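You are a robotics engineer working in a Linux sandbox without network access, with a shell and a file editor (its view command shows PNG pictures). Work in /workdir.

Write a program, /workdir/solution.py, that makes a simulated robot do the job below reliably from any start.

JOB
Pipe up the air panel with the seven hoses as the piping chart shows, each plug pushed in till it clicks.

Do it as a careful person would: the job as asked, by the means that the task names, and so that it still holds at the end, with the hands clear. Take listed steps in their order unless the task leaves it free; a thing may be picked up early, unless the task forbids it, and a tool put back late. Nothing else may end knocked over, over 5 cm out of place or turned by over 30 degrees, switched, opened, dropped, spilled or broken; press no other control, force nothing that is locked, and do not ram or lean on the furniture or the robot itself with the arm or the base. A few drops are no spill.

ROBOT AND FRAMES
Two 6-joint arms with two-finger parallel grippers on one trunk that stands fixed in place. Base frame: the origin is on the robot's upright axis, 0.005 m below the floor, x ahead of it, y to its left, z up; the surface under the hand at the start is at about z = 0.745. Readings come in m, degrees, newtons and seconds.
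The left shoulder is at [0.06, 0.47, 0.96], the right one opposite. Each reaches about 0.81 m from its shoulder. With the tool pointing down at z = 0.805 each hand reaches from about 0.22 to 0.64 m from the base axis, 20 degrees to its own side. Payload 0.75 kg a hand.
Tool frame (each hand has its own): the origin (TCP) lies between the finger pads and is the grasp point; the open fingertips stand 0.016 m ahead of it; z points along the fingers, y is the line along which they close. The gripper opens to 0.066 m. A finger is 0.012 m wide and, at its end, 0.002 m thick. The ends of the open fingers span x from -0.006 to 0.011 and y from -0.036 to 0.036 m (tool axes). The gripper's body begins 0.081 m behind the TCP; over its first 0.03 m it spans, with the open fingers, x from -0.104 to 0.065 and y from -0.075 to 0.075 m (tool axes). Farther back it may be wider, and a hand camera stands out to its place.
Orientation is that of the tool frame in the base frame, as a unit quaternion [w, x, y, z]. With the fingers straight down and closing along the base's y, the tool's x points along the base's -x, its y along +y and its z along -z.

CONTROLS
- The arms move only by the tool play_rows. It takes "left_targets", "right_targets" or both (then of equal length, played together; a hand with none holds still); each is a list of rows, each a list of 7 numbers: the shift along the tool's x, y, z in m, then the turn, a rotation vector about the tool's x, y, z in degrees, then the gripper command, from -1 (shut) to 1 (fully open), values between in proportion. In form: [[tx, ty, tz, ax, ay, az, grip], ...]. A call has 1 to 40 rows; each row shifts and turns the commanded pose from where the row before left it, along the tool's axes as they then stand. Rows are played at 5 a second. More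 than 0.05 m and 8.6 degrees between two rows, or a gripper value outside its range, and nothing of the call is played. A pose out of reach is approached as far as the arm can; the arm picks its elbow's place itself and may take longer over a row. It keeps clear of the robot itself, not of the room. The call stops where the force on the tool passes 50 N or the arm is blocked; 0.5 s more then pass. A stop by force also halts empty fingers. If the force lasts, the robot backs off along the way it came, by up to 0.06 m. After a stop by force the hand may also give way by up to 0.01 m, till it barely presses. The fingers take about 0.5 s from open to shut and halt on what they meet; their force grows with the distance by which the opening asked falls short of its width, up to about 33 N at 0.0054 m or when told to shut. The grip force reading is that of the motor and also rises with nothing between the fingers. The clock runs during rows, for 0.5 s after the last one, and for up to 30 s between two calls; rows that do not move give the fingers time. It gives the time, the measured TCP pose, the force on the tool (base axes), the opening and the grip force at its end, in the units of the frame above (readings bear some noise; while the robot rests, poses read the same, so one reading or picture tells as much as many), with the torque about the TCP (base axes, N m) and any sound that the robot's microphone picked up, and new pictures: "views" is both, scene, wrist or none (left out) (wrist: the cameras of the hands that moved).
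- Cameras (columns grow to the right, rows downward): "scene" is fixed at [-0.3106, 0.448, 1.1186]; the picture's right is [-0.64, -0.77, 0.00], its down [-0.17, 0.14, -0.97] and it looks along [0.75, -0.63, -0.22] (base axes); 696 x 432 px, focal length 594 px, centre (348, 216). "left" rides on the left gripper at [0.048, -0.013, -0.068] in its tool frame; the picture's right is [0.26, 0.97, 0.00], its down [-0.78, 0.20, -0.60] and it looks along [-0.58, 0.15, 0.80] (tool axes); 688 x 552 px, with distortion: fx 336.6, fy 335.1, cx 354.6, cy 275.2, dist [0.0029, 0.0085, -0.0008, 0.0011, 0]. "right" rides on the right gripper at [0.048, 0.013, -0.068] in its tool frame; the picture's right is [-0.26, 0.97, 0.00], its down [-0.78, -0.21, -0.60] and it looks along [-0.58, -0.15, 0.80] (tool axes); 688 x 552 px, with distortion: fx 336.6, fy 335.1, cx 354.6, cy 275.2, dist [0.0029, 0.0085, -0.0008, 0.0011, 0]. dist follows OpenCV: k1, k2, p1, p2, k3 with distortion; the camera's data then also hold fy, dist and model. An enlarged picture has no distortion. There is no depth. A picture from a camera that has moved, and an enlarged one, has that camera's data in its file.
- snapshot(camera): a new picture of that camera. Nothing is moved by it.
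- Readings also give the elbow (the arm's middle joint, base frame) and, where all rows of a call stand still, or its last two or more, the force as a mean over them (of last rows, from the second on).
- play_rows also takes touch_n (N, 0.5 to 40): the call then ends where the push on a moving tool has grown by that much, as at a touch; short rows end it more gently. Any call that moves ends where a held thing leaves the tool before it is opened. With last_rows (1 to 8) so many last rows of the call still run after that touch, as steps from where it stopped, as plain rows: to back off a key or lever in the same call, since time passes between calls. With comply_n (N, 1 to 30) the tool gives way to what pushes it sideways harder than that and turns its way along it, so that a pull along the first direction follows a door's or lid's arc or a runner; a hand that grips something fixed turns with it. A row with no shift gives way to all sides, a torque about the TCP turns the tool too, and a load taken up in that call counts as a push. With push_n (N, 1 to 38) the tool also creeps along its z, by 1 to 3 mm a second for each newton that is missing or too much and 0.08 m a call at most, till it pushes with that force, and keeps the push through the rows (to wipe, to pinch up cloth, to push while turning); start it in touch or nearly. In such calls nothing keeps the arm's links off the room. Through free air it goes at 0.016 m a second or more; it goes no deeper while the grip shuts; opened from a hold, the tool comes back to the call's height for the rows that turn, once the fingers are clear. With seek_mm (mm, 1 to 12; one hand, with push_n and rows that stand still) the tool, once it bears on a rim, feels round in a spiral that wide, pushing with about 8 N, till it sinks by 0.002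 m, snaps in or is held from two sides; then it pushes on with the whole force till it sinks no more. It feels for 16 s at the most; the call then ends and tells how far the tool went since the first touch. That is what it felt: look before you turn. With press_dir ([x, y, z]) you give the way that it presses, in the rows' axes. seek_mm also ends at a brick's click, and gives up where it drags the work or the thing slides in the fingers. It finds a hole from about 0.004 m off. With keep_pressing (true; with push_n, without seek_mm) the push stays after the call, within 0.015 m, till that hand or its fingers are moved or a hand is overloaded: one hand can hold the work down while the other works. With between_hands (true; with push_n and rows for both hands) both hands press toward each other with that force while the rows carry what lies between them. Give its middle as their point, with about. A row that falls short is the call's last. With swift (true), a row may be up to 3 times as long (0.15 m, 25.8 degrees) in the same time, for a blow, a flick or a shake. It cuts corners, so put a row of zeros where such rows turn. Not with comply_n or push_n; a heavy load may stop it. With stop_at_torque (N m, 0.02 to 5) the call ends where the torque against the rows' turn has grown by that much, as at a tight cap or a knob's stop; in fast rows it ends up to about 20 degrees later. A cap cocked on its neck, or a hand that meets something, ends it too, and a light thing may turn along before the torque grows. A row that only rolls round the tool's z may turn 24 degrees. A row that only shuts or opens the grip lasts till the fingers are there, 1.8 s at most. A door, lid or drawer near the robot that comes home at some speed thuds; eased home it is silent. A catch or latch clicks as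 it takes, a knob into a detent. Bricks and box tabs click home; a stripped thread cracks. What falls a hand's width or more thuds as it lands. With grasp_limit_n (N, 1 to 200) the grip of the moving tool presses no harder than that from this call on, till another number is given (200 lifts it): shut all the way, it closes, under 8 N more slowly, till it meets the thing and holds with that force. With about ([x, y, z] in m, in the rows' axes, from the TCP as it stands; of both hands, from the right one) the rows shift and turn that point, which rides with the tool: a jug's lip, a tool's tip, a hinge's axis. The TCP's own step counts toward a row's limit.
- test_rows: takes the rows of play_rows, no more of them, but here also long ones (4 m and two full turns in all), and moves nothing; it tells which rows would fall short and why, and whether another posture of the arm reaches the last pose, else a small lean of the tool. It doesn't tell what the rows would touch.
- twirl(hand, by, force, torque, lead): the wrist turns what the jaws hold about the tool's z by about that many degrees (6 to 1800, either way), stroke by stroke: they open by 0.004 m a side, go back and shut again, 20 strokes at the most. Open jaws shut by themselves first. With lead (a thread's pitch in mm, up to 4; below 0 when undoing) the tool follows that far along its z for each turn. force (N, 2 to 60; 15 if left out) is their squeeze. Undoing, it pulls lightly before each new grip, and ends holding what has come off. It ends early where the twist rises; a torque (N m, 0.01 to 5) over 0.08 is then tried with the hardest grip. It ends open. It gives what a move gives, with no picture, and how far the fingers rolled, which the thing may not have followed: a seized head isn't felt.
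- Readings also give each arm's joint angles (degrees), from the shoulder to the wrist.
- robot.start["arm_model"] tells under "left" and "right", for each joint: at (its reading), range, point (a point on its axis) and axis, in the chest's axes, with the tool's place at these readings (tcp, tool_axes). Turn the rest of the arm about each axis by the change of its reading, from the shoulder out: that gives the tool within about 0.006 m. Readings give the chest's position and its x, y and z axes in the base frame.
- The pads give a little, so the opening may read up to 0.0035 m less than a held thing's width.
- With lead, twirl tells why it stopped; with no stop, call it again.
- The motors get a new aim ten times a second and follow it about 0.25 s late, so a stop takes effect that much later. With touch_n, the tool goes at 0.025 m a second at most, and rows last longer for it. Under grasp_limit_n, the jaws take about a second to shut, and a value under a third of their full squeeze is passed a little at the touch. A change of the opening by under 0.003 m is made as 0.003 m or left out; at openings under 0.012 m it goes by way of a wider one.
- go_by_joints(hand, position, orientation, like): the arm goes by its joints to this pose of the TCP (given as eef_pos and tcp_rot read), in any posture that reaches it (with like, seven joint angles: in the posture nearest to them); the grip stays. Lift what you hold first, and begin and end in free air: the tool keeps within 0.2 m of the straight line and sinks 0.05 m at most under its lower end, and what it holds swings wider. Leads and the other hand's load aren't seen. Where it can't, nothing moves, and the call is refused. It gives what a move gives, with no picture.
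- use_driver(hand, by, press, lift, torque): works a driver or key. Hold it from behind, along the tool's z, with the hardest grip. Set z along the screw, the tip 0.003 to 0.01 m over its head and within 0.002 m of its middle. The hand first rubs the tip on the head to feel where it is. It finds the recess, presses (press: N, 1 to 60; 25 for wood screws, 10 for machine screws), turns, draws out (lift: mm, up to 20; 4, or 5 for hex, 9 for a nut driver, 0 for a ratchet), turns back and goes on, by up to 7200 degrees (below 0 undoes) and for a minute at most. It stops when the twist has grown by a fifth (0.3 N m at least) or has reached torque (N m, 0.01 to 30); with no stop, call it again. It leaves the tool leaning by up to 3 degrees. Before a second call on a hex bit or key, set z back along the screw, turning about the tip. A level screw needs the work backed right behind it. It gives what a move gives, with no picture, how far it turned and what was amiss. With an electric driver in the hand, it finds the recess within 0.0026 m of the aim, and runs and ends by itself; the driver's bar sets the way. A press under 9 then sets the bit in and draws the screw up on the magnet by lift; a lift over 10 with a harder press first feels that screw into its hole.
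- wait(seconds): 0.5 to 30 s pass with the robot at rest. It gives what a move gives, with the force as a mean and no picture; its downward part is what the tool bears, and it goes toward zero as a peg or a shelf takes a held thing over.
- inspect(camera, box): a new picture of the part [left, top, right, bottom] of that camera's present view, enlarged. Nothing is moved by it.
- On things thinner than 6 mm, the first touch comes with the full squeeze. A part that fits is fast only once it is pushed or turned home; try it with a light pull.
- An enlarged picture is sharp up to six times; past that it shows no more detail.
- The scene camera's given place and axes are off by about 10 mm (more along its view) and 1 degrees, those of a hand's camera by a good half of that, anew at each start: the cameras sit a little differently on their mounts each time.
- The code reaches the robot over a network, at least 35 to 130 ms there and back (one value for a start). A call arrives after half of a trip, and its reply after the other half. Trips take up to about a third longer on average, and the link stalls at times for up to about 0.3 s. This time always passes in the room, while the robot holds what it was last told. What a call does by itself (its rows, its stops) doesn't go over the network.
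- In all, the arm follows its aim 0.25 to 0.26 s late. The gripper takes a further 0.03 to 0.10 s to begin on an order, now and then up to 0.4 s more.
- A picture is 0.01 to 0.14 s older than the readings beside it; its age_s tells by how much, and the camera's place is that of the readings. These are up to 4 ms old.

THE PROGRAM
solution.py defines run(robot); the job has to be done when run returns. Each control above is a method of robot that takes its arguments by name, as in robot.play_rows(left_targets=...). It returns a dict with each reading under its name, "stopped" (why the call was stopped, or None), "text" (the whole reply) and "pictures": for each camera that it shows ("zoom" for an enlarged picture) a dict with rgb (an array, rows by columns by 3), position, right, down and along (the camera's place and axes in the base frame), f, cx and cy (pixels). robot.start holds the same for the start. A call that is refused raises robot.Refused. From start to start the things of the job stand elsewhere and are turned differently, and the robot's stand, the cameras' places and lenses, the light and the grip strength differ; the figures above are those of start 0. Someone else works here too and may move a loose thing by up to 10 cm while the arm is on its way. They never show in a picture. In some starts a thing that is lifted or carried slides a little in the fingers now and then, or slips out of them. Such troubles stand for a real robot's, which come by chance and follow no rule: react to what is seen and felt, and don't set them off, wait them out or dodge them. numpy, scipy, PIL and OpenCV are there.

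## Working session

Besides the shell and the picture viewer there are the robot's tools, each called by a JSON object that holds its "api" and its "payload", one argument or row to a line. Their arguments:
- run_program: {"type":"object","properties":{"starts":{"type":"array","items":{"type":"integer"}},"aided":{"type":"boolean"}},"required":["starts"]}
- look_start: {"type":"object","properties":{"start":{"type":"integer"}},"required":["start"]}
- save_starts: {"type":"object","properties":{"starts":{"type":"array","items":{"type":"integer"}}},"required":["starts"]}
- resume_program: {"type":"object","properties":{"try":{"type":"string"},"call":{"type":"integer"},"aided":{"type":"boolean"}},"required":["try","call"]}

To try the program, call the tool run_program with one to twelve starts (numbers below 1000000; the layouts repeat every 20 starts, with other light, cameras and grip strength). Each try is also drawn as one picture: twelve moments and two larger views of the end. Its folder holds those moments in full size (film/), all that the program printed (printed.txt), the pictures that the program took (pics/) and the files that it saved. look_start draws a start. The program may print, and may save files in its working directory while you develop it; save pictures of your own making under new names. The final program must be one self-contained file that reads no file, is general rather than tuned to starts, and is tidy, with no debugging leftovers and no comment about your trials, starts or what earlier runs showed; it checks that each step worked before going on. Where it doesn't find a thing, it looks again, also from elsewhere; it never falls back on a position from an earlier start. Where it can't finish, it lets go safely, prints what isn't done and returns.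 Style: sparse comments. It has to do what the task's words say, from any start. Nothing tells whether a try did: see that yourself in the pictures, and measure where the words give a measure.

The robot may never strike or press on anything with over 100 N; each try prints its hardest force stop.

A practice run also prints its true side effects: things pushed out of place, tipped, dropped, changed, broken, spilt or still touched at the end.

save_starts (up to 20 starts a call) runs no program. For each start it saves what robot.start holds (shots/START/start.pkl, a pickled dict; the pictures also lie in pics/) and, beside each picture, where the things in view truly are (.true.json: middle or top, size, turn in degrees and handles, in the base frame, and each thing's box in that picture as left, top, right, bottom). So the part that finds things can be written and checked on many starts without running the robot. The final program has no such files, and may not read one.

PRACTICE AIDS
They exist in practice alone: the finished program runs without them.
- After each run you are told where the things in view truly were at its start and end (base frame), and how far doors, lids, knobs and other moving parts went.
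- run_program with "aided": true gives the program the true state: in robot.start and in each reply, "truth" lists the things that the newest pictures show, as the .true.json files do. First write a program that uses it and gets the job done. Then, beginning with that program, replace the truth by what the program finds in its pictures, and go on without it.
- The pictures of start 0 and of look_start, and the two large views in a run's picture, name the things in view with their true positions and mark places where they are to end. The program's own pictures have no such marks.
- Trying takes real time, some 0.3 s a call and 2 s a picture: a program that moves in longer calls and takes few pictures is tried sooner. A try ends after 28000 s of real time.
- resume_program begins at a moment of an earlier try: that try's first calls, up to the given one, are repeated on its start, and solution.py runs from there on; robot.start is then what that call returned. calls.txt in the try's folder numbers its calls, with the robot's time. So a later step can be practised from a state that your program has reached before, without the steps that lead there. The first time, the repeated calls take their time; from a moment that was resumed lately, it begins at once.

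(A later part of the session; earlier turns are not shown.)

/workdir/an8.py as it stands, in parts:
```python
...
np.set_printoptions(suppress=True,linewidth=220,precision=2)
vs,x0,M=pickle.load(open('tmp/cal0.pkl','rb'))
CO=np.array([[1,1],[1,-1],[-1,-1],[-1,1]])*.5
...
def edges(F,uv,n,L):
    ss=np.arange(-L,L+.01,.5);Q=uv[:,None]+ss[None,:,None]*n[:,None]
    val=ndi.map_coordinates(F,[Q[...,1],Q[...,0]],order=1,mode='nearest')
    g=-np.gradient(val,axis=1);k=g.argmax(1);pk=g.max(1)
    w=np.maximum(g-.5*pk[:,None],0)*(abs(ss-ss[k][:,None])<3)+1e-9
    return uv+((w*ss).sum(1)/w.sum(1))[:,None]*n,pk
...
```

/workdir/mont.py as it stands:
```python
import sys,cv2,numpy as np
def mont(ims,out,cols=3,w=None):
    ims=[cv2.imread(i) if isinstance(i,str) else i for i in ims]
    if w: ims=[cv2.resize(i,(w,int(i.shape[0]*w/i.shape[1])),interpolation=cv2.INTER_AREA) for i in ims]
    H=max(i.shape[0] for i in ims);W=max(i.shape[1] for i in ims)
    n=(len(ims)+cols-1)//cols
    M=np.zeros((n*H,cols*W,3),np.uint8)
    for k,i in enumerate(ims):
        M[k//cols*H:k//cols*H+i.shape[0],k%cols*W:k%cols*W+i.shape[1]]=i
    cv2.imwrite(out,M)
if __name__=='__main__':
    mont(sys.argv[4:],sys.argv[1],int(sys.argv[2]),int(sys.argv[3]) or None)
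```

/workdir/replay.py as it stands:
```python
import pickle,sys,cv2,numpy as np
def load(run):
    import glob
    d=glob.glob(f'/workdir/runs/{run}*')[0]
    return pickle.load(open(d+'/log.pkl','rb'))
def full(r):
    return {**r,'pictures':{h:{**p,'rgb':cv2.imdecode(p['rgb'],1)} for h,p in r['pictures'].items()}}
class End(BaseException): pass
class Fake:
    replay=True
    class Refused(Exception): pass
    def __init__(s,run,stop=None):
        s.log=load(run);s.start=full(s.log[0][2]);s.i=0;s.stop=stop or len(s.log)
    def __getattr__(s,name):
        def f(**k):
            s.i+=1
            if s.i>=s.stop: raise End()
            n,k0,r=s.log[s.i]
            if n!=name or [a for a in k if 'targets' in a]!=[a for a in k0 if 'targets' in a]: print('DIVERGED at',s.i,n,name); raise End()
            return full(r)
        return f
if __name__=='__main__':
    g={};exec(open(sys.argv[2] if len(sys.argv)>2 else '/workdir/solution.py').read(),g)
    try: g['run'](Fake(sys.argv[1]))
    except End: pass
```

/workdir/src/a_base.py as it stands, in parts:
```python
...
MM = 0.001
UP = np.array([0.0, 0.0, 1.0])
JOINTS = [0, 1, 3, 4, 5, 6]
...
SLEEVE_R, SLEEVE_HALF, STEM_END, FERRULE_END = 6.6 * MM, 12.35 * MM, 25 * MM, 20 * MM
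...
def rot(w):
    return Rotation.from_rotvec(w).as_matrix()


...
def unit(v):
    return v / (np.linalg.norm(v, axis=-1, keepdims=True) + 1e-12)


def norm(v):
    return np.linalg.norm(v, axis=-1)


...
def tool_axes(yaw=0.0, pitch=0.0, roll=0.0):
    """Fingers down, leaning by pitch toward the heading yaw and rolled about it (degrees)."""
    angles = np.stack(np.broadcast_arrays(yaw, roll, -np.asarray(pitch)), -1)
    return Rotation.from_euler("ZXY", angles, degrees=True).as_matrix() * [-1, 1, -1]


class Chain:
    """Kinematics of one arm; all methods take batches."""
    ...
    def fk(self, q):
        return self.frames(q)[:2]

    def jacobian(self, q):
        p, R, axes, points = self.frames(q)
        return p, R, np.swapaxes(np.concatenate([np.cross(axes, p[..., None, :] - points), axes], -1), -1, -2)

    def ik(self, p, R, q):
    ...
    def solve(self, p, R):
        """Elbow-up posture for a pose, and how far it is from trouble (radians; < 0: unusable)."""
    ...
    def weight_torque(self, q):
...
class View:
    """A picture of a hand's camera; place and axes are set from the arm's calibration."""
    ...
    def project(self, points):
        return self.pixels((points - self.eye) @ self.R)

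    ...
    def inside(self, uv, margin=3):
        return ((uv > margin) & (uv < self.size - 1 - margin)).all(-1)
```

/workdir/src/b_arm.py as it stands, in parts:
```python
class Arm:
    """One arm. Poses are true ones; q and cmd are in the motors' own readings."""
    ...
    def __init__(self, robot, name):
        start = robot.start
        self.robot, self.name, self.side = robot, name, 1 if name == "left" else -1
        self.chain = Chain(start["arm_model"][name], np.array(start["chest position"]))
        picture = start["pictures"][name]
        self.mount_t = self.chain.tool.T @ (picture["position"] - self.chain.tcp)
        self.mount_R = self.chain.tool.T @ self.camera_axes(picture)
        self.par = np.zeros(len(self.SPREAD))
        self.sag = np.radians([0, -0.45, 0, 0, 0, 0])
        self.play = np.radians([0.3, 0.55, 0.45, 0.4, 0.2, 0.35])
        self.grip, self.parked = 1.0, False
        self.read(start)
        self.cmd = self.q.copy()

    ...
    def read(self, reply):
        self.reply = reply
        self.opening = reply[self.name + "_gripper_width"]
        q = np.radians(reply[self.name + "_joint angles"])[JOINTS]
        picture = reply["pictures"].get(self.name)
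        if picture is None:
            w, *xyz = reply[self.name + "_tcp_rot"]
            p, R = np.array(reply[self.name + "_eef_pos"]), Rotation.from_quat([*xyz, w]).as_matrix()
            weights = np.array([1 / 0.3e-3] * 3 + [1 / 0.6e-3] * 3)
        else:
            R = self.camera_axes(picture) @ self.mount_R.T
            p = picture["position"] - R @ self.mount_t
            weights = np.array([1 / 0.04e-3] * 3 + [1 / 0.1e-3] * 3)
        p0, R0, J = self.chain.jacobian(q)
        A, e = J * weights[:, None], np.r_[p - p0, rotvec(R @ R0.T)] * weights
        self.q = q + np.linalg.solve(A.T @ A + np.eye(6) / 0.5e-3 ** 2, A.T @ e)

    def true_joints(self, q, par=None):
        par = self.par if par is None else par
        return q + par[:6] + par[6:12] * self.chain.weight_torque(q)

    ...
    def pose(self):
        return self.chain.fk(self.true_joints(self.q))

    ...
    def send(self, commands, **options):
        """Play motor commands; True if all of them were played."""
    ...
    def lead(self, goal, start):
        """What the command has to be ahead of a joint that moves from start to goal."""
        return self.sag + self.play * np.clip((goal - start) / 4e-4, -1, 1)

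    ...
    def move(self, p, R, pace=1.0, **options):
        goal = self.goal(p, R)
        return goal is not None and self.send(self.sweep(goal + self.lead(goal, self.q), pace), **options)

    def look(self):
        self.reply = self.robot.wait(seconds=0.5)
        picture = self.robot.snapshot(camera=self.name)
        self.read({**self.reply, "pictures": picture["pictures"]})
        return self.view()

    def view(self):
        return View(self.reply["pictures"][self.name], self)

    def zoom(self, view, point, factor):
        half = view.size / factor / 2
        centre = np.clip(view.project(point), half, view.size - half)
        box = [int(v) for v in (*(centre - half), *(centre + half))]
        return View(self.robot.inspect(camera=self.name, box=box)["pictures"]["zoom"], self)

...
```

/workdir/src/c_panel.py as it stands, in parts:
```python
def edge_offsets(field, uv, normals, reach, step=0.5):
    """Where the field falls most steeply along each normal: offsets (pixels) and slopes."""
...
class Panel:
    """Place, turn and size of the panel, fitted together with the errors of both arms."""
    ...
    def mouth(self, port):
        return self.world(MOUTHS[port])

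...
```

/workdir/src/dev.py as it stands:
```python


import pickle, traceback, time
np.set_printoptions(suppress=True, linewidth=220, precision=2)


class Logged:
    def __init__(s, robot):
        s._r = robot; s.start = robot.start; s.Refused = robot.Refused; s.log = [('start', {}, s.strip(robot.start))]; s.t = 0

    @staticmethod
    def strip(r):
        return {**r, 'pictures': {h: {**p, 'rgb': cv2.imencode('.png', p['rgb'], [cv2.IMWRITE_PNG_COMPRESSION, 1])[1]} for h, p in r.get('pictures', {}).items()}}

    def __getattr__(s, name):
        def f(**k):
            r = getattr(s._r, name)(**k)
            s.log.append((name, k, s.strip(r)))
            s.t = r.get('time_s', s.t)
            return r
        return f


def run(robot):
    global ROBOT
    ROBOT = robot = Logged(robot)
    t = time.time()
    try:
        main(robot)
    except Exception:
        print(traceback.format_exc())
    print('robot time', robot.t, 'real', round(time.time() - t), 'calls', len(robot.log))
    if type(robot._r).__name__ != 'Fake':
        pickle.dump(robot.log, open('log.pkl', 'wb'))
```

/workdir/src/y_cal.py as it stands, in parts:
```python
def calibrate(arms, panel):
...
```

View /workdir/tmp/b.png

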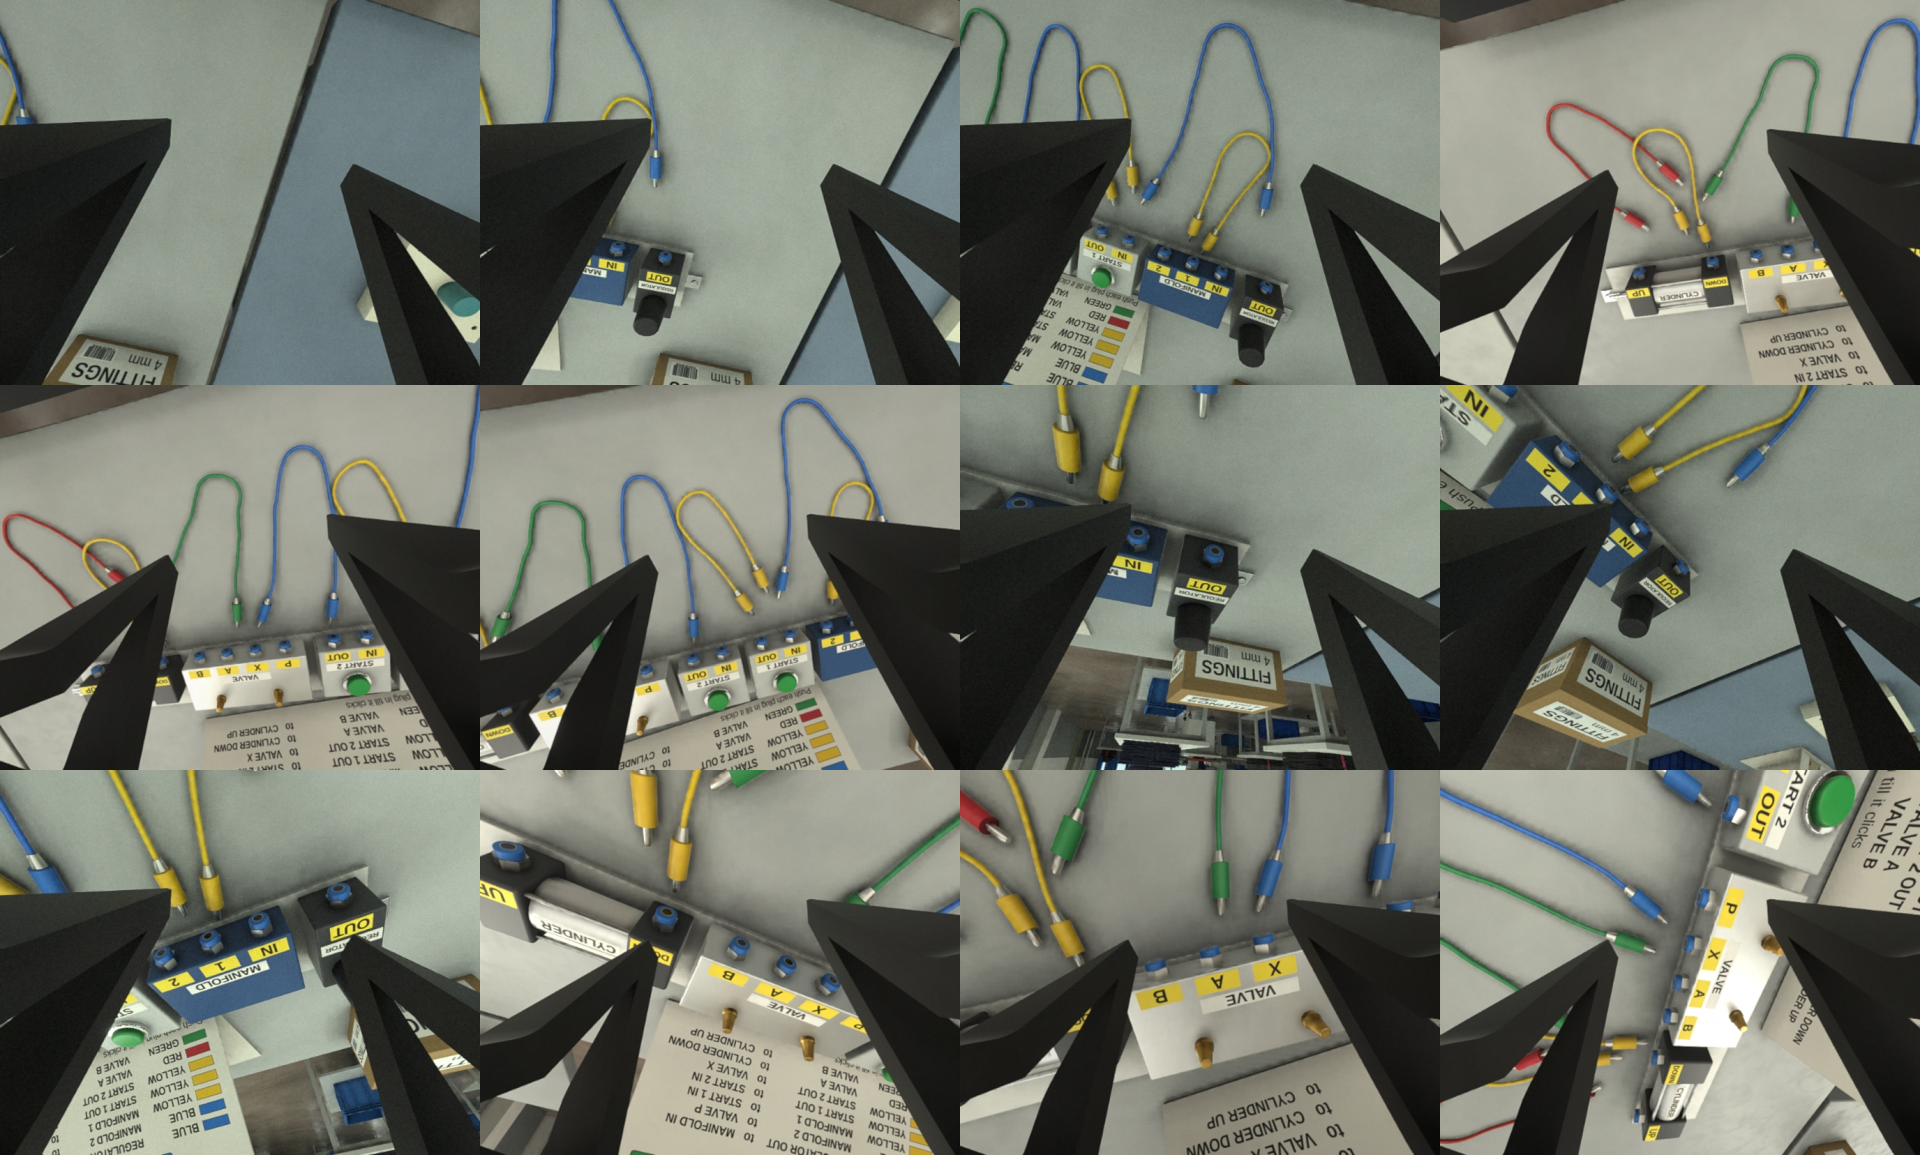

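```bash
cd /workdir && python - <<'E'
import replay,numpy as np
np.set_printoptions(suppress=True,linewidth=220,precision=1)
log=replay.load('007')
Q=np.array([r['left_joint angles'] for n,k,r in log[2:]])[:,[0,1,3,4,5,6]]
for j in (0,1,2,4):
    print(j)
    print(np.round((Q[1+28*j:29+28*j]-Q[0]).T*10).astype(int))
print(log[5][2]['text'])
E
```

```text
0
[[ -1  -1  -1  -1   2   3   5   5   5   5   4   2   0  -2  -4  -4  -6  -8 -10 -13 -15 -15 -15 -15 -14 -12 -10  -9]
 [ -1  -1  -1  -1  -1  -1  -1  -1  -1  -1  -1  -1  -1  -1  -1  -1  -1  -1  -1  -1  -1  -1  -1  -1  -1  -1  -1  -1]
 [  3   3   3   3   3   3   3   3   3   3   3   3   3   3   3   3   4   4   4   4   4   4   4   4   4   4   4   4]
 [  1   1   2   2   2   2   2   2   2   3   3   3   3   4   4  -1  -1  -1   0   1   1   2   2   2   2   2   2   3]
 [ -3  -3   0   0  -2  -1  -1  -1  -1  -1  -3  -4  -3  -2  -2  -1  -6  -6  -3  -4  -2  -6  -5  -4  -1  -1  -1  -2]
 [ -1  -1  -3  -3  -3  -4  -4  -4  -3  -6  -6  -6  -6  -6  -7  -6  -5  -4  -4  -4  -4  -4  -4  -4  -4  -4  -4  -4]]
1
[[ -8  -8  -8  -8  -8  -8  -8  -8  -7  -7  -7  -7  -7  -7  -7  -7  -7  -7  -6  -6  -6  -6  -6  -6  -6  -6  -6  -6]
 [ -1  -1  -1  -1   1   3   7   7   7   7   7   7   4   0  -3  -6  -8 -12 -15 -18 -22 -22 -22 -22 -22 -21 -19 -15]
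 [  4   4   4   4   4   4   4   4   4   4   4   4   4   4   4   4   4   4   4   4   4   6   7   7   8   8   8   8]
 [  3   3   3   4   4   4   4   4  -1  -1  -1  -1  -1  -1  -1  -1  -1  -1  -1  -1  -1  -1   0   0   0   0   0   0]
 [ -2  -3  -3  -3  -1  -3  -2   2  -1  -2   0   0  -2  -4  -3  -2  -2  -5  -3  -3  -3  -6  -4  -7  -4  -5  -7  -5]
 [ -4  -4  -4  -4  -4  -4  -4  -4  -4  -4  -3  -3  -3  -3  -3  -3  -3  -3  -2  -2  -1  -1  -1  -1  -1  -1  -1  -1]]
2
[[ -6  -6  -6  -6  -6  -6  -6  -6  -6  -6  -6  -6  -6  -6  -6  -6  -6  -6  -6  -6  -6  -6  -6  -6  -6  -6  -6  -6]
 [-14 -14 -14 -14 -14 -14 -14 -13 -13 -13 -13 -13 -13 -13 -13 -13 -13 -13 -13 -13 -13 -13 -13 -13 -13 -13 -13 -13]
 [  8  10  10  15  18  21  22  22  22  22  22  18  14  12   9   6   3   0  -2  -5  -8  -8  -8  -8  -5  -1   0   2]
 [  0   0   0   0   0   0   0   0   0   0   1   1   2   3   3   3   3   3   3   3   3   3   3   3   3   2   2   2]
 [ -2  -5  -4  -5  -5  -4  -4  -1  -4  -3  -5  -2  -1  -2  -1  -1  -1  -1  -7  -4  -3  -4  -5  -5  -4  -6  -4  -4]
 [ -1  -1  -1  -1  -1  -1  -1  -1  -1  -1  -1  -1  -2  -4  -4  -4  -4  -4  -4  -4  -4  -4  -4  -4  -4  -3  -3  -3]]
4
[[ -6  -6  -6  -6  -6  -6  -6  -6  -6  -6  -6  -6  -6  -6  -6  -6  -6  -6  -6  -6  -6  -6  -6  -6  -6  -6  -6  -6]
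 [-13 -13 -13 -13 -13 -13 -13 -13 -13 -13 -13 -13 -13 -13 -13 -13 -13 -13 -13 -13 -13 -13 -13 -13 -13 -13 -13 -13]
 [  7   7   7   7   7   7   7   7   7   7   7   7   7   7   7   7   7   7   7   7   7   7   7   7   7   7   7   7]
 [  1   1   1   1   1   1   1   1   1   2   2   2   2   2   2   2   2   2   2   2   2   2   2   2   2   2   2   1]
 [ -7   1   1   1   1   9   9   9  11   5   6   0  -1  -1  -1  -8  -8  -9  -9 -17 -17 -17 -17 -10 -10 -10  -9  -2]
 [ -2  -2  -2  -1  -1  -1  -1  -1  -1  -3  -3  -3  -3  -3  -3  -3  -3  -3  -3  -3  -3  -3  -3  -3  -3  -3  -3  -3]]
time_s: 6.3
left_eef_pos: [0.4769, 0.1482, 0.8599]
left_tcp_rot: [0.099, -0.008, 0.991, -0.091]
left_force: [1.8, -1.9, -2.4]
left_moment: [0.0, 0.0, 0.07]
left_gripper_width: 0.0661
left_grasp_force: 0.1
left_joint angles: [37.1, 30.9, 0.0, 85.7, 1.9, 48.1, 37.0]
left_elbow: [0.2239, 0.346, 1.1869]
right_eef_pos: [0.3293, -0.517, 1.0017]
right_tcp_rot: [0.008, -0.002, 1.0, 0.005]
right_force: [3.4, -0.9, 1.0]
right_moment: [-0.01, 0.07, -0.02]
right_gripper_width: 0.0661
right_grasp_force: 0.1
right_joint angles: [-10.4, -15.4, 0.0, 117.6, 0.8, 77.0, -10.9]
right_elbow: [0.038, -0.4661, 1.2649]
left joints allow a turn about the tool's z of: [210.0, -130.0]
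chest position: [0.0001, -0.0001, 0.9599]
chest axes: [[1.0, 0.0, 0.0], [0.0, 1.0, 0.0], [0.0, 0.0, 1.0]]
```

```bash
cd /workdir && python - <<'E'
import replay,numpy as np
exec(open('src/a_base.py').read())
np.set_printoptions(suppress=True,linewidth=220,precision=2)
log=replay.load('007');st=log[0][2]
print(log[5][2]['left_eef_pos'],log[5][2]['left_tcp_rot'])
c=Chain(st['arm_model']['left'],np.array(st['chest position']))
p,R=c.fk(c.at);D=[]
for n,k,r in log[1:]:
    if 'left_targets' not in k: continue
    for row in k['left_targets']: p=p+R@row[:3];R=R@rot(np.radians(row[3:6]))
    q=np.radians(r['left_joint angles'])[JOINTS];qc=c.ik(p,R,q)[0];J=c.jacobian(q)[2]
    D.append((qc-q,J.T@np.r_[r['left_force'],r['left_moment']]))
D=np.array(D)[1:169]
for j in range(6):
    d=D[28*j:28*j+28];co=np.polyfit(d[:,0,j],d[:,1,j],1);print(j,co,np.std(d[:,1,j]-np.polyval(co,d[:,0,j])),np.ptp(d[:,1,j]))
print(D[28*4:28*5,1,4]);print(np.degrees(D[28*4:28*5,0,4]))
E
```

```text
[0.4769, 0.1482, 0.8599] [0.099, -0.008, 0.991, -0.091]
0 [-17.4    0.04] 0.23590872819746286 0.8834214481663598
1 [-27.7   -0.09] 0.2246057265828573 1.2894399282423892
2 [-93.87  -0.26] 0.46451037550472246 2.5801939918163423
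3 [-1.94 -0.04] 0.06998701784749659 0.3163518751188066
4 [-43.49   0.17] 0.15516470749604697 1.1351210598783692
5 [-3.8   0.01] 0.03090956714348618 0.16851995784652396
[-0.43  0.23 -0.22 -0.1  -0.03  0.36  0.16  0.27  0.7   0.24  0.5   0.13 -0.09  0.04  0.42 -0.2   0.27  0.23  0.65 -0.05 -0.06  0.06 -0.12  0.09  0.13 -0.07 -0.01  0.34]
[ 0.6  0.   0.2  0.4  0.6  0.   0.2  0.  -0.4  0.  -0.3  0.1  0.  -0.2 -0.4  0.1 -0.1 -0.2 -0.4  0.2  0.   0.2  0.4 -0.1  0.1  0.3  0.4 -0.1]
```

```bash
cd /workdir && sed -i 's|weights = np.array(\[1 / 0.3e-3\] \* 3 + \[1 / 0.6e-3\] \* 3)|weights = np.array([1 / 0.05e-3] * 3 + [1 / 0.6e-3] * 3)|' src/b_arm.py && python - <<'E'
s=open('src/b_arm.py').read()
s=s.replace("""        self.sag = np.radians([0, -0.45, 0, 0, 0, 0])
        self.play = np.radians([0.3, 0.55, 0.45, 0.4, 0.2, 0.35])
""","""        self.play = np.radians([0.38, 0.8, 0.5, 0.25, 0.1, 0.2])
""")
s=s.replace("""        return self.sag + self.play * np.clip((goal - start) / 4e-4, -1, 1)""","""        sag = -np.radians(0.24) * (self.chain.weight_torque(goal)[1] - 6.5) * np.eye(6)[1]
        return sag + self.play * np.clip((goal - start) / 4e-4, -1, 1)""")
s=s.replace("""    def look(self):""","""    def trim(self, p, R, within=0.6 * MM, tries=3, **options):
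        \"\"\"Work off the friction's lag with the three big joints, the wrist staying as it is.\"\"\"
        for _ in range(tries):
            here, _, J = self.chain.jacobian(self.true_joints(self.q))
            if norm(p - here) < within:
                break
            step = np.r_[np.linalg.solve(J[:3, :3], p - here), 0, 0, 0]
            lag, centre = self.cmd - self.q, self.lead(self.q, self.q)
            taut = np.clip(self.play - np.sign(step) * (lag - centre), 0, 2 * self.play)
            command = self.cmd + step + np.sign(step) * taut * (np.abs(step) > 4e-4) * (taut > 0.4 * self.play)
            self.send([(self.cmd + command) / 2, command], **options)
        return norm(p - self.pose()[0])

    def look(self):""")
open('src/b_arm.py','w').write(s)
E
cat > src/d_plug.py <<'E'


TINTS = {"blue": (-1, 0, 1), "yellow": (0.5, 0.5, -1), "red": (1, -0.7, -0.3), "green": (-0.8, 1, -0.2)}


def sleeve_outline(centre, axis, eye, scale):
    """Points of the sleeve's silhouette and the tangents there."""
    r, half = SLEEVE_R * scale, SLEEVE_HALF * scale
    ahead = (eye - centre) @ axis
    toward = eye - centre - ahead * axis
    graze = np.arccos(min(0.99, r / norm(toward)))
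    u = unit(toward)
    w = np.cross(axis, u)
    along = np.linspace(-0.88, 0.88, 12) * half
    arcs = [np.pi + np.r_[-1.3:-0.7:5j, 0.7:1.3:5j] if ahead * end > half + 0.3 * norm(toward)
            else np.linspace(-0.7, 0.7, 10) * graze + np.pi * (ahead * end > half) for end in (-1, 1)]
    angle = np.r_[[graze] * 12, [-graze] * 12, arcs[0], arcs[1]][:, None]
    t = np.r_[along, along, [-half] * 10, [half] * 10][:, None]
    tangents = np.where(np.arange(44)[:, None] < 24, axis, np.cos(angle) * w - np.sin(angle) * u)
    return centre + t * axis + r * (np.cos(angle) * u + np.sin(angle) * w), tangents


def fit_sleeve(view, colour, centre, frame, spread, scale, search):
    """Fit a plug's sleeve to its edges. frame: columns along, across and over the plug;
    spread: how far it may lie off along these, and be turned about the last two."""
    field = cv2.GaussianBlur(view.rgb.astype(np.float32) @ np.float32(TINTS[colour]), (0, 0), 1.0)

    def placed(d):
        return centre + frame @ d[:3], rot(frame[:, 1:] @ d[3:]) @ frame[:, 0]

    d, reach = np.zeros(5), search * view.focal[0] / norm(centre - view.eye)
    while True:
        c, a = placed(d)
        points, tangents = sleeve_outline(c, a, view.eye, scale)
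        uv = view.project(points)
        normals = unit(view.project(points + 1e-4 * tangents) - uv)[:, ::-1] * [1, -1]
        normals *= np.sign(((uv - view.project(c)) * normals).sum(1))[:, None]
        offsets, slope = edge_offsets(field, uv, normals, reach)
        free = view.inside(uv) & ~view.hidden(uv)
        good = free & (slope > max(1.5, 0.2 * np.percentile(slope, 80)))
        seen = uv + offsets[:, None] * normals

        def misses(x):
            return ((view.project(sleeve_outline(*placed(x), view.eye, scale)[0]) - seen) * normals).sum(1)

        soft = max(0.5, reach / 6)
        d = least_squares(lambda x: np.r_[misses(x)[good], 0.5 * x / spread], d, x_scale=spread,
                          loss="cauchy", f_scale=soft, max_nfev=12).x
        if reach <= 3:
            view.dbg = (view.project(sleeve_outline(*placed(d), view.eye, scale)[0]), seen[good])
            return (*placed(d), (good & (np.abs(misses(d)) < 1.0)).sum() / max(16, free.sum()))
        reach = max(3, reach / 2)
E
cat > src/z_exp3.py <<'E'
View.hidden = lambda s, uv: np.zeros(len(uv), bool)
def draw(view, name):
    im = view.rgb[..., ::-1].copy()
    for u in view.dbg[0]: cv2.circle(im, tuple(u.round().astype(int)), 1, (0, 0, 255), -1)
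    for u in view.dbg[1]: cv2.circle(im, tuple(u.round().astype(int)), 1, (0, 255, 0), -1)
    cv2.imwrite(name + '.png', im)
def info(arm, tag):
    r = arm.reply; p, R = arm.pose()
    print(tag, r['time_s'], r['stopped'], 'p', p * 1000, 'F', r[arm.name + '_force'], 'e', np.degrees(arm.cmd - arm.q), 'w', arm.opening, r[arm.name + '_grasp_force'], [l for l in r['text'].split('\n') if not l.startswith(('left', 'right', 'chest', 'time'))])
def flat(yaw): return rot(UP * yaw)
def main(robot):
    arms = [Arm(robot, 'left'), Arm(robot, 'right')]
    panel = Panel(arms)
    calibrate(arms, panel)
    arm = arms[0]; s = panel.scale
    c = np.array([.406, .137, panel.table + SLEEVE_R * s]); yaw = 8
    for flip in (1, -1):
        R = tool_axes(yaw, 15) * [flip, flip, 1]
        arm.move(c + UP * .12, R)
        arm.grip = 0.2
        arm.move(c + UP * .03 - R @ [.003, 0, .011], R, views='wrist')
        v = arm.zoom(arm.view(), c, 2.5)
        c, a, sc = fit_sleeve(v, 'blue', c, flat(np.radians(yaw)), np.array([.01, .01, .003, .02, .3]), s, .008); draw(v, f'a{flip}')
        print(c, a, sc, panel.table + SLEEVE_R * s)
        yaw = np.degrees(np.arctan2(a[1], a[0])); R = tool_axes(yaw, 15) * [flip, flip, 1]
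        arm.grip = -0.2
        p = c - R @ [.003, 0, .0125]
        arm.move(p + UP * .012, R); info(arm, 'above')
        arm.move(p + UP * .002, R, pace=.1); info(arm, 'at')
        print(arm.trim(p, R), p * 1000); info(arm, 'trim')
        arm.zoom(arm.look(), c, 2.5)
        arm.grip = -1
        arm.send([arm.cmd], views='wrist'); info(arm, 'shut')
        arm.zoom(arm.view(), c, 2.5)
        arm.move(p + UP * .06, R, pace=.4, views='wrist'); info(arm, 'lift')
        arm.zoom(arm.view(), c + UP * .06, 2.5)
        R2 = tool_axes(np.degrees(panel.par[3]), 15) * [flip, flip, 1]
        t = panel.mouth(0) - panel.inward * .035
        arm.move(t - R2 @ [.003, 0, .0125], R2, pace=.4, views='wrist'); info(arm, 'front')
        arm.zoom(arm.view(), t, 2.5)
        arm.move(p + UP * .03, R, pace=.4)
        arm.move(p + UP * .002, R, pace=.2)
        arm.grip = -0.2
        arm.send([arm.cmd])
        arm.move(c + UP * .12, R)
E
cat src/a_base.py src/b_arm.py src/c_panel.py src/d_plug.py src/y_cal.py src/z_exp3.py src/dev.py > solution.py
```

```text
(no output)
```

{"api": "run_program", "payload": {
  "starts": [0]
}}

```text
start 0: the program ran to its end; ended at 132 s after 72 calls; force stops 0; side effects: none; picture: runs/008_start0/film.png
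truly, at the start (base frame, m): blue hose middle [0.36, -0.168, 0.748]; blue plug middle [0.478, -0.146, 0.752], turned -102.0 degrees; blue plug middle [0.469, -0.238, 0.752], turned -118.0 degrees; blue hose middle [0.314, 0.054, 0.748]; blue plug middle [0.406, 0.137, 0.752], turned -82.0 degrees; blue plug middle [0.442, -0.013, 0.752], turned -110.0 degrees; yellow hose middle [0.392, 0.091, 0.748]; yellow plug middle [0.489, 0.085, 0.752], turned -104.0 degrees; yellow plug middle [0.473, 0.059, 0.752], turned -96.0 degrees; yellow hose middle [0.378, -0.426, 0.75]; yellow plug middle [0.477, -0.399, 0.752], turned -85.0 degrees; yellow plug middle [0.451, -0.426, 0.752], turned -79.0 degrees; yellow hose middle [0.361, -0.089, 0.748]; yellow plug middle [0.43, -0.04, 0.752], turned -76.0 degrees; yellow plug middle [0.459, -0.069, 0.752], turned -68.0 degrees; red hose middle [0.33, -0.517, 0.748]
truly, at the end (base frame, m): blue hose middle [0.36, -0.168, 0.748]; blue plug middle [0.478, -0.146, 0.752], turned -102.0 degrees; blue plug middle [0.469, -0.238, 0.752], turned -118.0 degrees; blue hose middle [0.311, 0.056, 0.748]; blue plug middle [0.404, 0.139, 0.752], turned -78.0 degrees; blue plug middle [0.44, -0.008, 0.752], turned -112.0 degrees; yellow hose middle [0.392, 0.09, 0.748]; yellow plug middle [0.489, 0.085, 0.752], turned -104.0 degrees; yellow plug middle [0.473, 0.059, 0.752], turned -95.0 degrees; yellow hose middle [0.378, -0.426, 0.75]; yellow plug middle [0.477, -0.399, 0.752], turned -85.0 degrees; yellow plug middle [0.451, -0.426, 0.752], turned -79.0 degrees; yellow hose middle [0.361, -0.089, 0.748]; yellow plug middle [0.43, -0.04, 0.752], turned -76.0 degrees; yellow plug middle [0.459, -0.069, 0.752], turned -68.0 degrees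; red hose middle [0.33, -0.517, 0.748]
guess True [ 0.53  0.18  0.79 -0.01  1.09] [[], [], [0, 1, 2, 3, 4, 5], [13, 12, 11, 10], [11, 10, 9, 8, 7, 6], [8, 7, 6, 5, 4, 3]]
0 1; 1 2; 2 3; 3 no; 4 5; 5 5; 6 no; 7 7; 8 3; 9 6; 0 1; 1 4; 2 3; 3 3; 4 7; 5 3; 6 10; 7 5; 8 2; 9 3; 0.3938544154301287
0.3938814882311962 [ 0.53  0.16  0.79 -0.02  1.04] [6, 4, 6, 6, 1, 2, 3, 5, 5, 7, 3, 6, 1, 4, 3, 3, 7, 3, 10, 5, 2, 3, 0, 0]
[ 0.1   1.   -1.49  1.66 -1.39 -1.35  0.   -0.11  0.36  0.06 -0.41 -0.14] [-9.28 -1.68  5.72] [0.11 0.59 0.19] 0.2351208904867074
[-1.46 -0.47  0.05  1.47  2.19 -2.45 -0.    0.01  0.07 -0.2   0.06  0.04] [ 2.58 -0.01 -2.63] [ 0.34  0.3  -0.24] 0.09234540657202543
[0.41 0.13 0.75] [ 0.99  0.13 -0.07] 0.9545454545454546 0.7519080504696034
above 86.5 None p [405.07 128.23 778.56] F [-1.8, 3.4, 1.1] e [ 0.31  0.55 -0.31 -0.65 -0.4   0.44] w 0.0261 0.1 []
at 88.3 None p [405.09 127.49 768.86] F [1.0, -1.0, 1.8] e [-0.47  0.72  0.35 -0.54  0.25  0.39] w 0.0261 0.1 []
0.001306330996275991 [406.01 129.05 766.27]
trim 91.2 None p [405.88 128.09 767.15] F [0.4, -0.6, 0.6] e [ 0.24  0.73  0.38 -0.29  0.14 -0.04] w 0.0261 0.0 []
shut 93.6 None p [404.67 128.83 766.23] F [0.1, 0.6, 2.8] e [ 0.2   0.65  0.35 -0.45 -0.12  0.22] w 0.0122 33.3 []
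lift 95.8 None p [404.78 127.65 827.36] F [-0.9, 0.2, -1.4] e [-0.44 -0.96 -0.22 -0.36 -0.29 -0.04] w 0.0122 33.4 []
front 97.9 None p [470.08 161.4  791.26] F [-3.2, 2.9, 1.4] e [-0.55  0.61 -0.74 -0.5   0.01 -0.35] w 0.0122 32.5 []
[0.4  0.13 0.75] [ 0.99  0.17 -0.02] 0.9545454545454546 0.7519080504696034
above 113.2 None p [397.32 126.59 776.48] F [-1.9, 3.5, 0.7] e [ 0.28  0.76 -0.39 -0.81 -0.32  0.81] w 0.0264 0.1 []
at 115.1 None p [398.04 127.19 766.81] F [0.5, -1.9, 1.9] e [-0.47  0.93  0.24 -0.25  0.16  0.16] w 0.0264 0.2 []
0.003006845247345594 [398.63 128.02 763.06]
trim 118.0 None p [399.43 127.02 765.78] F [2.6, -4.5, -2.4] e [-0.53 -0.48  0.36 -0.27 -0.01  0.13] w 0.0264 0.0 []
shut 120.5 None p [399.   127.63 765.79] F [1.7, -2.2, 0.4] e [-0.43 -0.41  0.28 -0.65 -0.06  0.2 ] w 0.0125 33.0 []
lift 122.5 None p [396.44 127.41 824.28] F [-1.0, 0.1, -1.5] e [ 0.31 -0.65 -0.7  -0.35  0.06 -0.58] w 0.0125 33.0 []
front 124.8 None p [464.25 162.03 790.55] F [-3.4, 1.4, -0.1] e [-0.44  0.76 -0.71 -0.88 -0.18 -0.13] w 0.0125 32.6 []
robot time 131.6 real 139 calls 73
```

```bash
cd /workdir && P=runs/008_start0/pics; Z=($(ls $P/*zoom.png)); L=($(ls $P/*left.png)); n=${#L[@]}; python mont.py tmp/b.png 4 490 ${Z[1]} ${Z[2]} ${Z[4]} ${L[$((n-6))]} ${Z[6]} ${Z[7]} ${Z[9]} ${L[$((n-1))]}
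```

```text
(no output)
```

View /workdir/tmp/b.png

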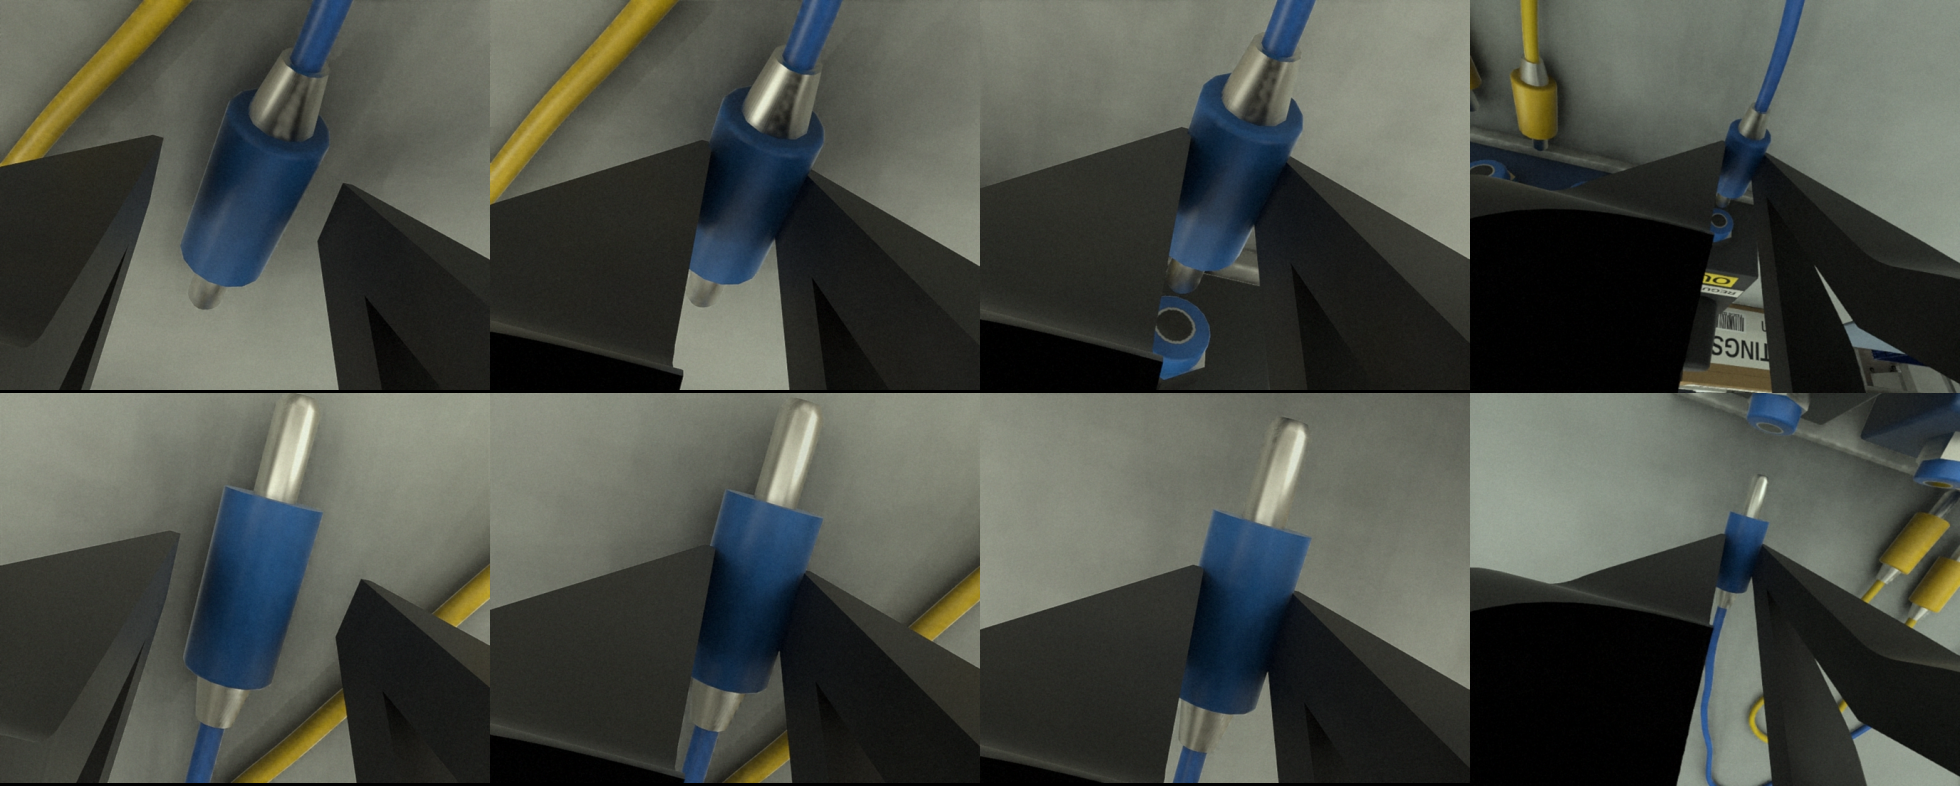

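```bash
cd /workdir && cat > an12.py <<'E'
import pickle,mont
for f in ('a_base','b_arm','c_panel'): exec(open(f'src/{f}.py').read())
np.set_printoptions(suppress=True,linewidth=220,precision=2)
vs,x0,M=pickle.load(open('tmp/cal0.pkl','rb'))
import glob,json
V=[]
for h in ('left','right'):
    fs=sorted(glob.glob(f'runs/006_start0/pics/*_{h}.png'))
    fs=fs[-7::2]
    for f,w in zip(fs,(.0661,.0396,.0198,0)):
        V.append((h,cv2.imread(f),json.load(open(f[:-3]+'json')),w))
print(V[0][2].keys())
A={'left':x0[5:27],'right':x0[27:49]}
def proj(h,j,P,d):
    a=A[h];t=M[h][0]+a[12:15]+d;R=rot(a[15:18])@M[h][1]
    X=(P-t)@R;return X[...,:2]/X[...,2:]*[336.6,335.1]+[354.6,275.2]
def verts(m,w,s):
    xa,xb,t,xo,x0_,x1_,t0=m*MM;h=w/2
    return np.array([[x0_,h,.016],[x1_,h,.016],[x1_,h+t0,.016],[x0_,h+t0,.016],[xa,h,-.024],[xb,h,-.024],[xo,h+t,-.024],[xa,h+t,-.024]])*[1,s,1]
m=np.array([-14,14,14,14,-2,8,1.8]);D=np.zeros(6)
def outl(y,h,j,w,s,ed=None):
    uv=proj(h,j,verts(y[:7],w,s),y[7:10]*MM if h=='left' else y[10:13]*MM)
    if ed is None:
        hull=cv2.convexHull(uv.astype(np.float32),returnPoints=False).ravel()
        ed=[(a,b) for a,b in zip(hull,np.roll(hull,1)) if min(a,b)<4 and norm(uv[a]-uv[b])>12]
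    P=[];N=[]
    for a,b in ed:
        n=unit(uv[b]-uv[a])[::-1]*[1,-1];n*=np.sign(n@(uv[a]-uv.mean(0)))
        for t in np.linspace(.1,.9,12): P.append(uv[a]+(uv[b]-uv[a])*t);N.append(n)
    return np.array(P),np.array(N),ed
y=np.r_[m,D]
for L in (40,25,12,6,3):
    obs=[]
    for h,im,j,w in V:
        if w==0: continue
        F=-np.minimum(cv2.GaussianBlur(im.max(2).astype(np.float32),(0,0),1),110)
        for s in (1,-1):
            P,N,ed=outl(y,h,j,w,s);e,pk=edge_offsets(F,P,N,L);obs.append((h,j,w,s,ed,P+e[:,None]*N,N,pk>10))
    f=lambda y:np.r_[np.concatenate([((outl(y,h,j,w,s,ed)[0]-E)*N).sum(1)[ok] for h,j,w,s,ed,E,N,ok in obs]),y[7:]*2]
    y=least_squares(f,y,loss='cauchy',f_scale=L/5).x;print(y,np.median(abs(f(y))))
ims=[]
for h,im,j,w in V:
    im=(255*(im/255)**.6).astype(np.uint8)
    for s in (1,-1):
        uv=proj(h,j,verts(y[:7],w,s),y[7:10]*MM if h=='left' else y[10:13]*MM)
        cv2.polylines(im,[cv2.convexHull(uv.astype(np.float32)).round().astype(np.int32)],True,(0,0,255),1)
    ims.append(im)
mont.mont(ims,'tmp/b.png',4,490)
E
python an12.py
```

```text
dict_keys(['position', 'right', 'down', 'along', 'f', 'cx', 'cy', 'fy', 'dist', 'model', 'age_s'])
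[-7.72  0.56 17.79 16.53 -1.37  8.29  2.07  0.42  0.3   0.08 -0.42 -0.77  2.03] 1.1721354250515903
[ -7.96 -44.07  19.2   16.72  -1.47   8.29   2.22   0.45   0.24   0.12  -0.45  -0.75   1.89] 1.23020126993296
[-87.83 -48.71  19.95  16.25  10.72   7.88   2.98   0.24   0.02  -0.03  -0.24  -0.41   1.17] 0.6770694171099634
[ -98.01 -264.17   19.2    17.55   10.32    2.58   -0.09    1.41    0.17   -0.3    -0.26   -1.45    3.78] 0.43685073952841047
[-461.42 -406.46   19.44   18.13   10.45   17.24    0.27    2.19   -0.04   -0.77   -0.04   -1.56    4.46] 0.3755712593585159
```

View /workdir/tmp/b.png

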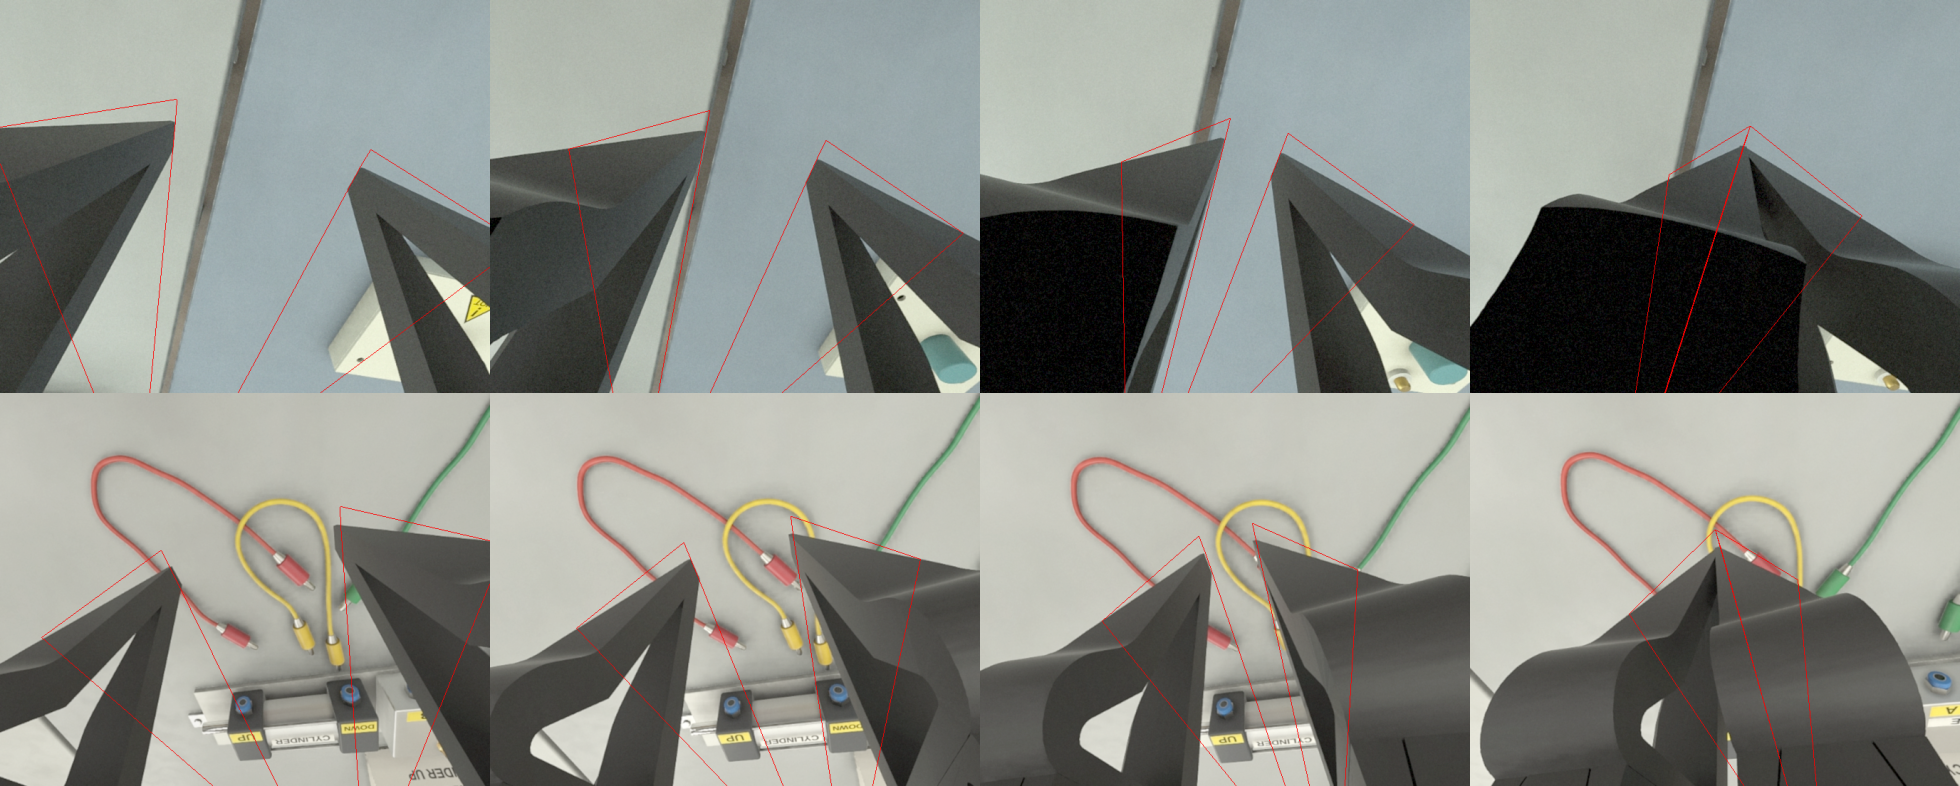

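```bash
cd /workdir && python - <<'E'
s=open('an12.py').read()
s=s.replace("xa,xb,t,xo,x0_,x1_,t0=m*MM;h=w/2","xa,xb,t,xo,x0_,x1_,t0=m*MM;h=w/2;xb=xo")
s=s.replace("m=np.array([-14,14,14,14,-2,8,1.8])","m=np.array([-8,14,17,15,-2,8,1.8])")
s=s.replace(",y[7:]*2]",",y[7:]*2,(y[:7]-m)*[.1,1,.1,.1,3,3,3]]").replace("(40,25,12,6,3)","(20,12,8,5,3)").replace("norm(uv[a]-uv[b])>12","norm(uv[a]-uv[b])>25").replace("-.024","-.014")
s=s.replace("[-8,14,17,15,-2,8,1.8]","[-7,14,13,13,-2,8,1.8]")
open('an12.py','w').write(s)
E
python an12.py
```

```text
dict_keys(['position', 'right', 'down', 'along', 'f', 'cx', 'cy', 'fy', 'dist', 'model', 'age_s'])
[-6.68 14.   15.05 14.04 -1.78  7.98  2.14  0.09  0.28  0.21 -0.57 -0.56  1.57] 1.0099572089442301
[-6.46 14.   15.6  14.05 -1.83  8.    2.27  0.09  0.23  0.18 -0.55 -0.51  1.5 ] 0.9397127948791029
[-6.25 14.   15.55 14.07 -1.87  7.99  2.26  0.1   0.16  0.1  -0.53 -0.47  1.45] 0.7928244011723018
[-6.18 14.   15.5  14.04 -1.84  7.94  2.3   0.08  0.1   0.02 -0.5  -0.42  1.34] 0.6532801585319863
[-6.46 14.   15.02 14.11 -1.88  7.96  1.86 -0.02  0.07 -0.02 -0.84 -0.34  1.13] 0.45596295866764314
```

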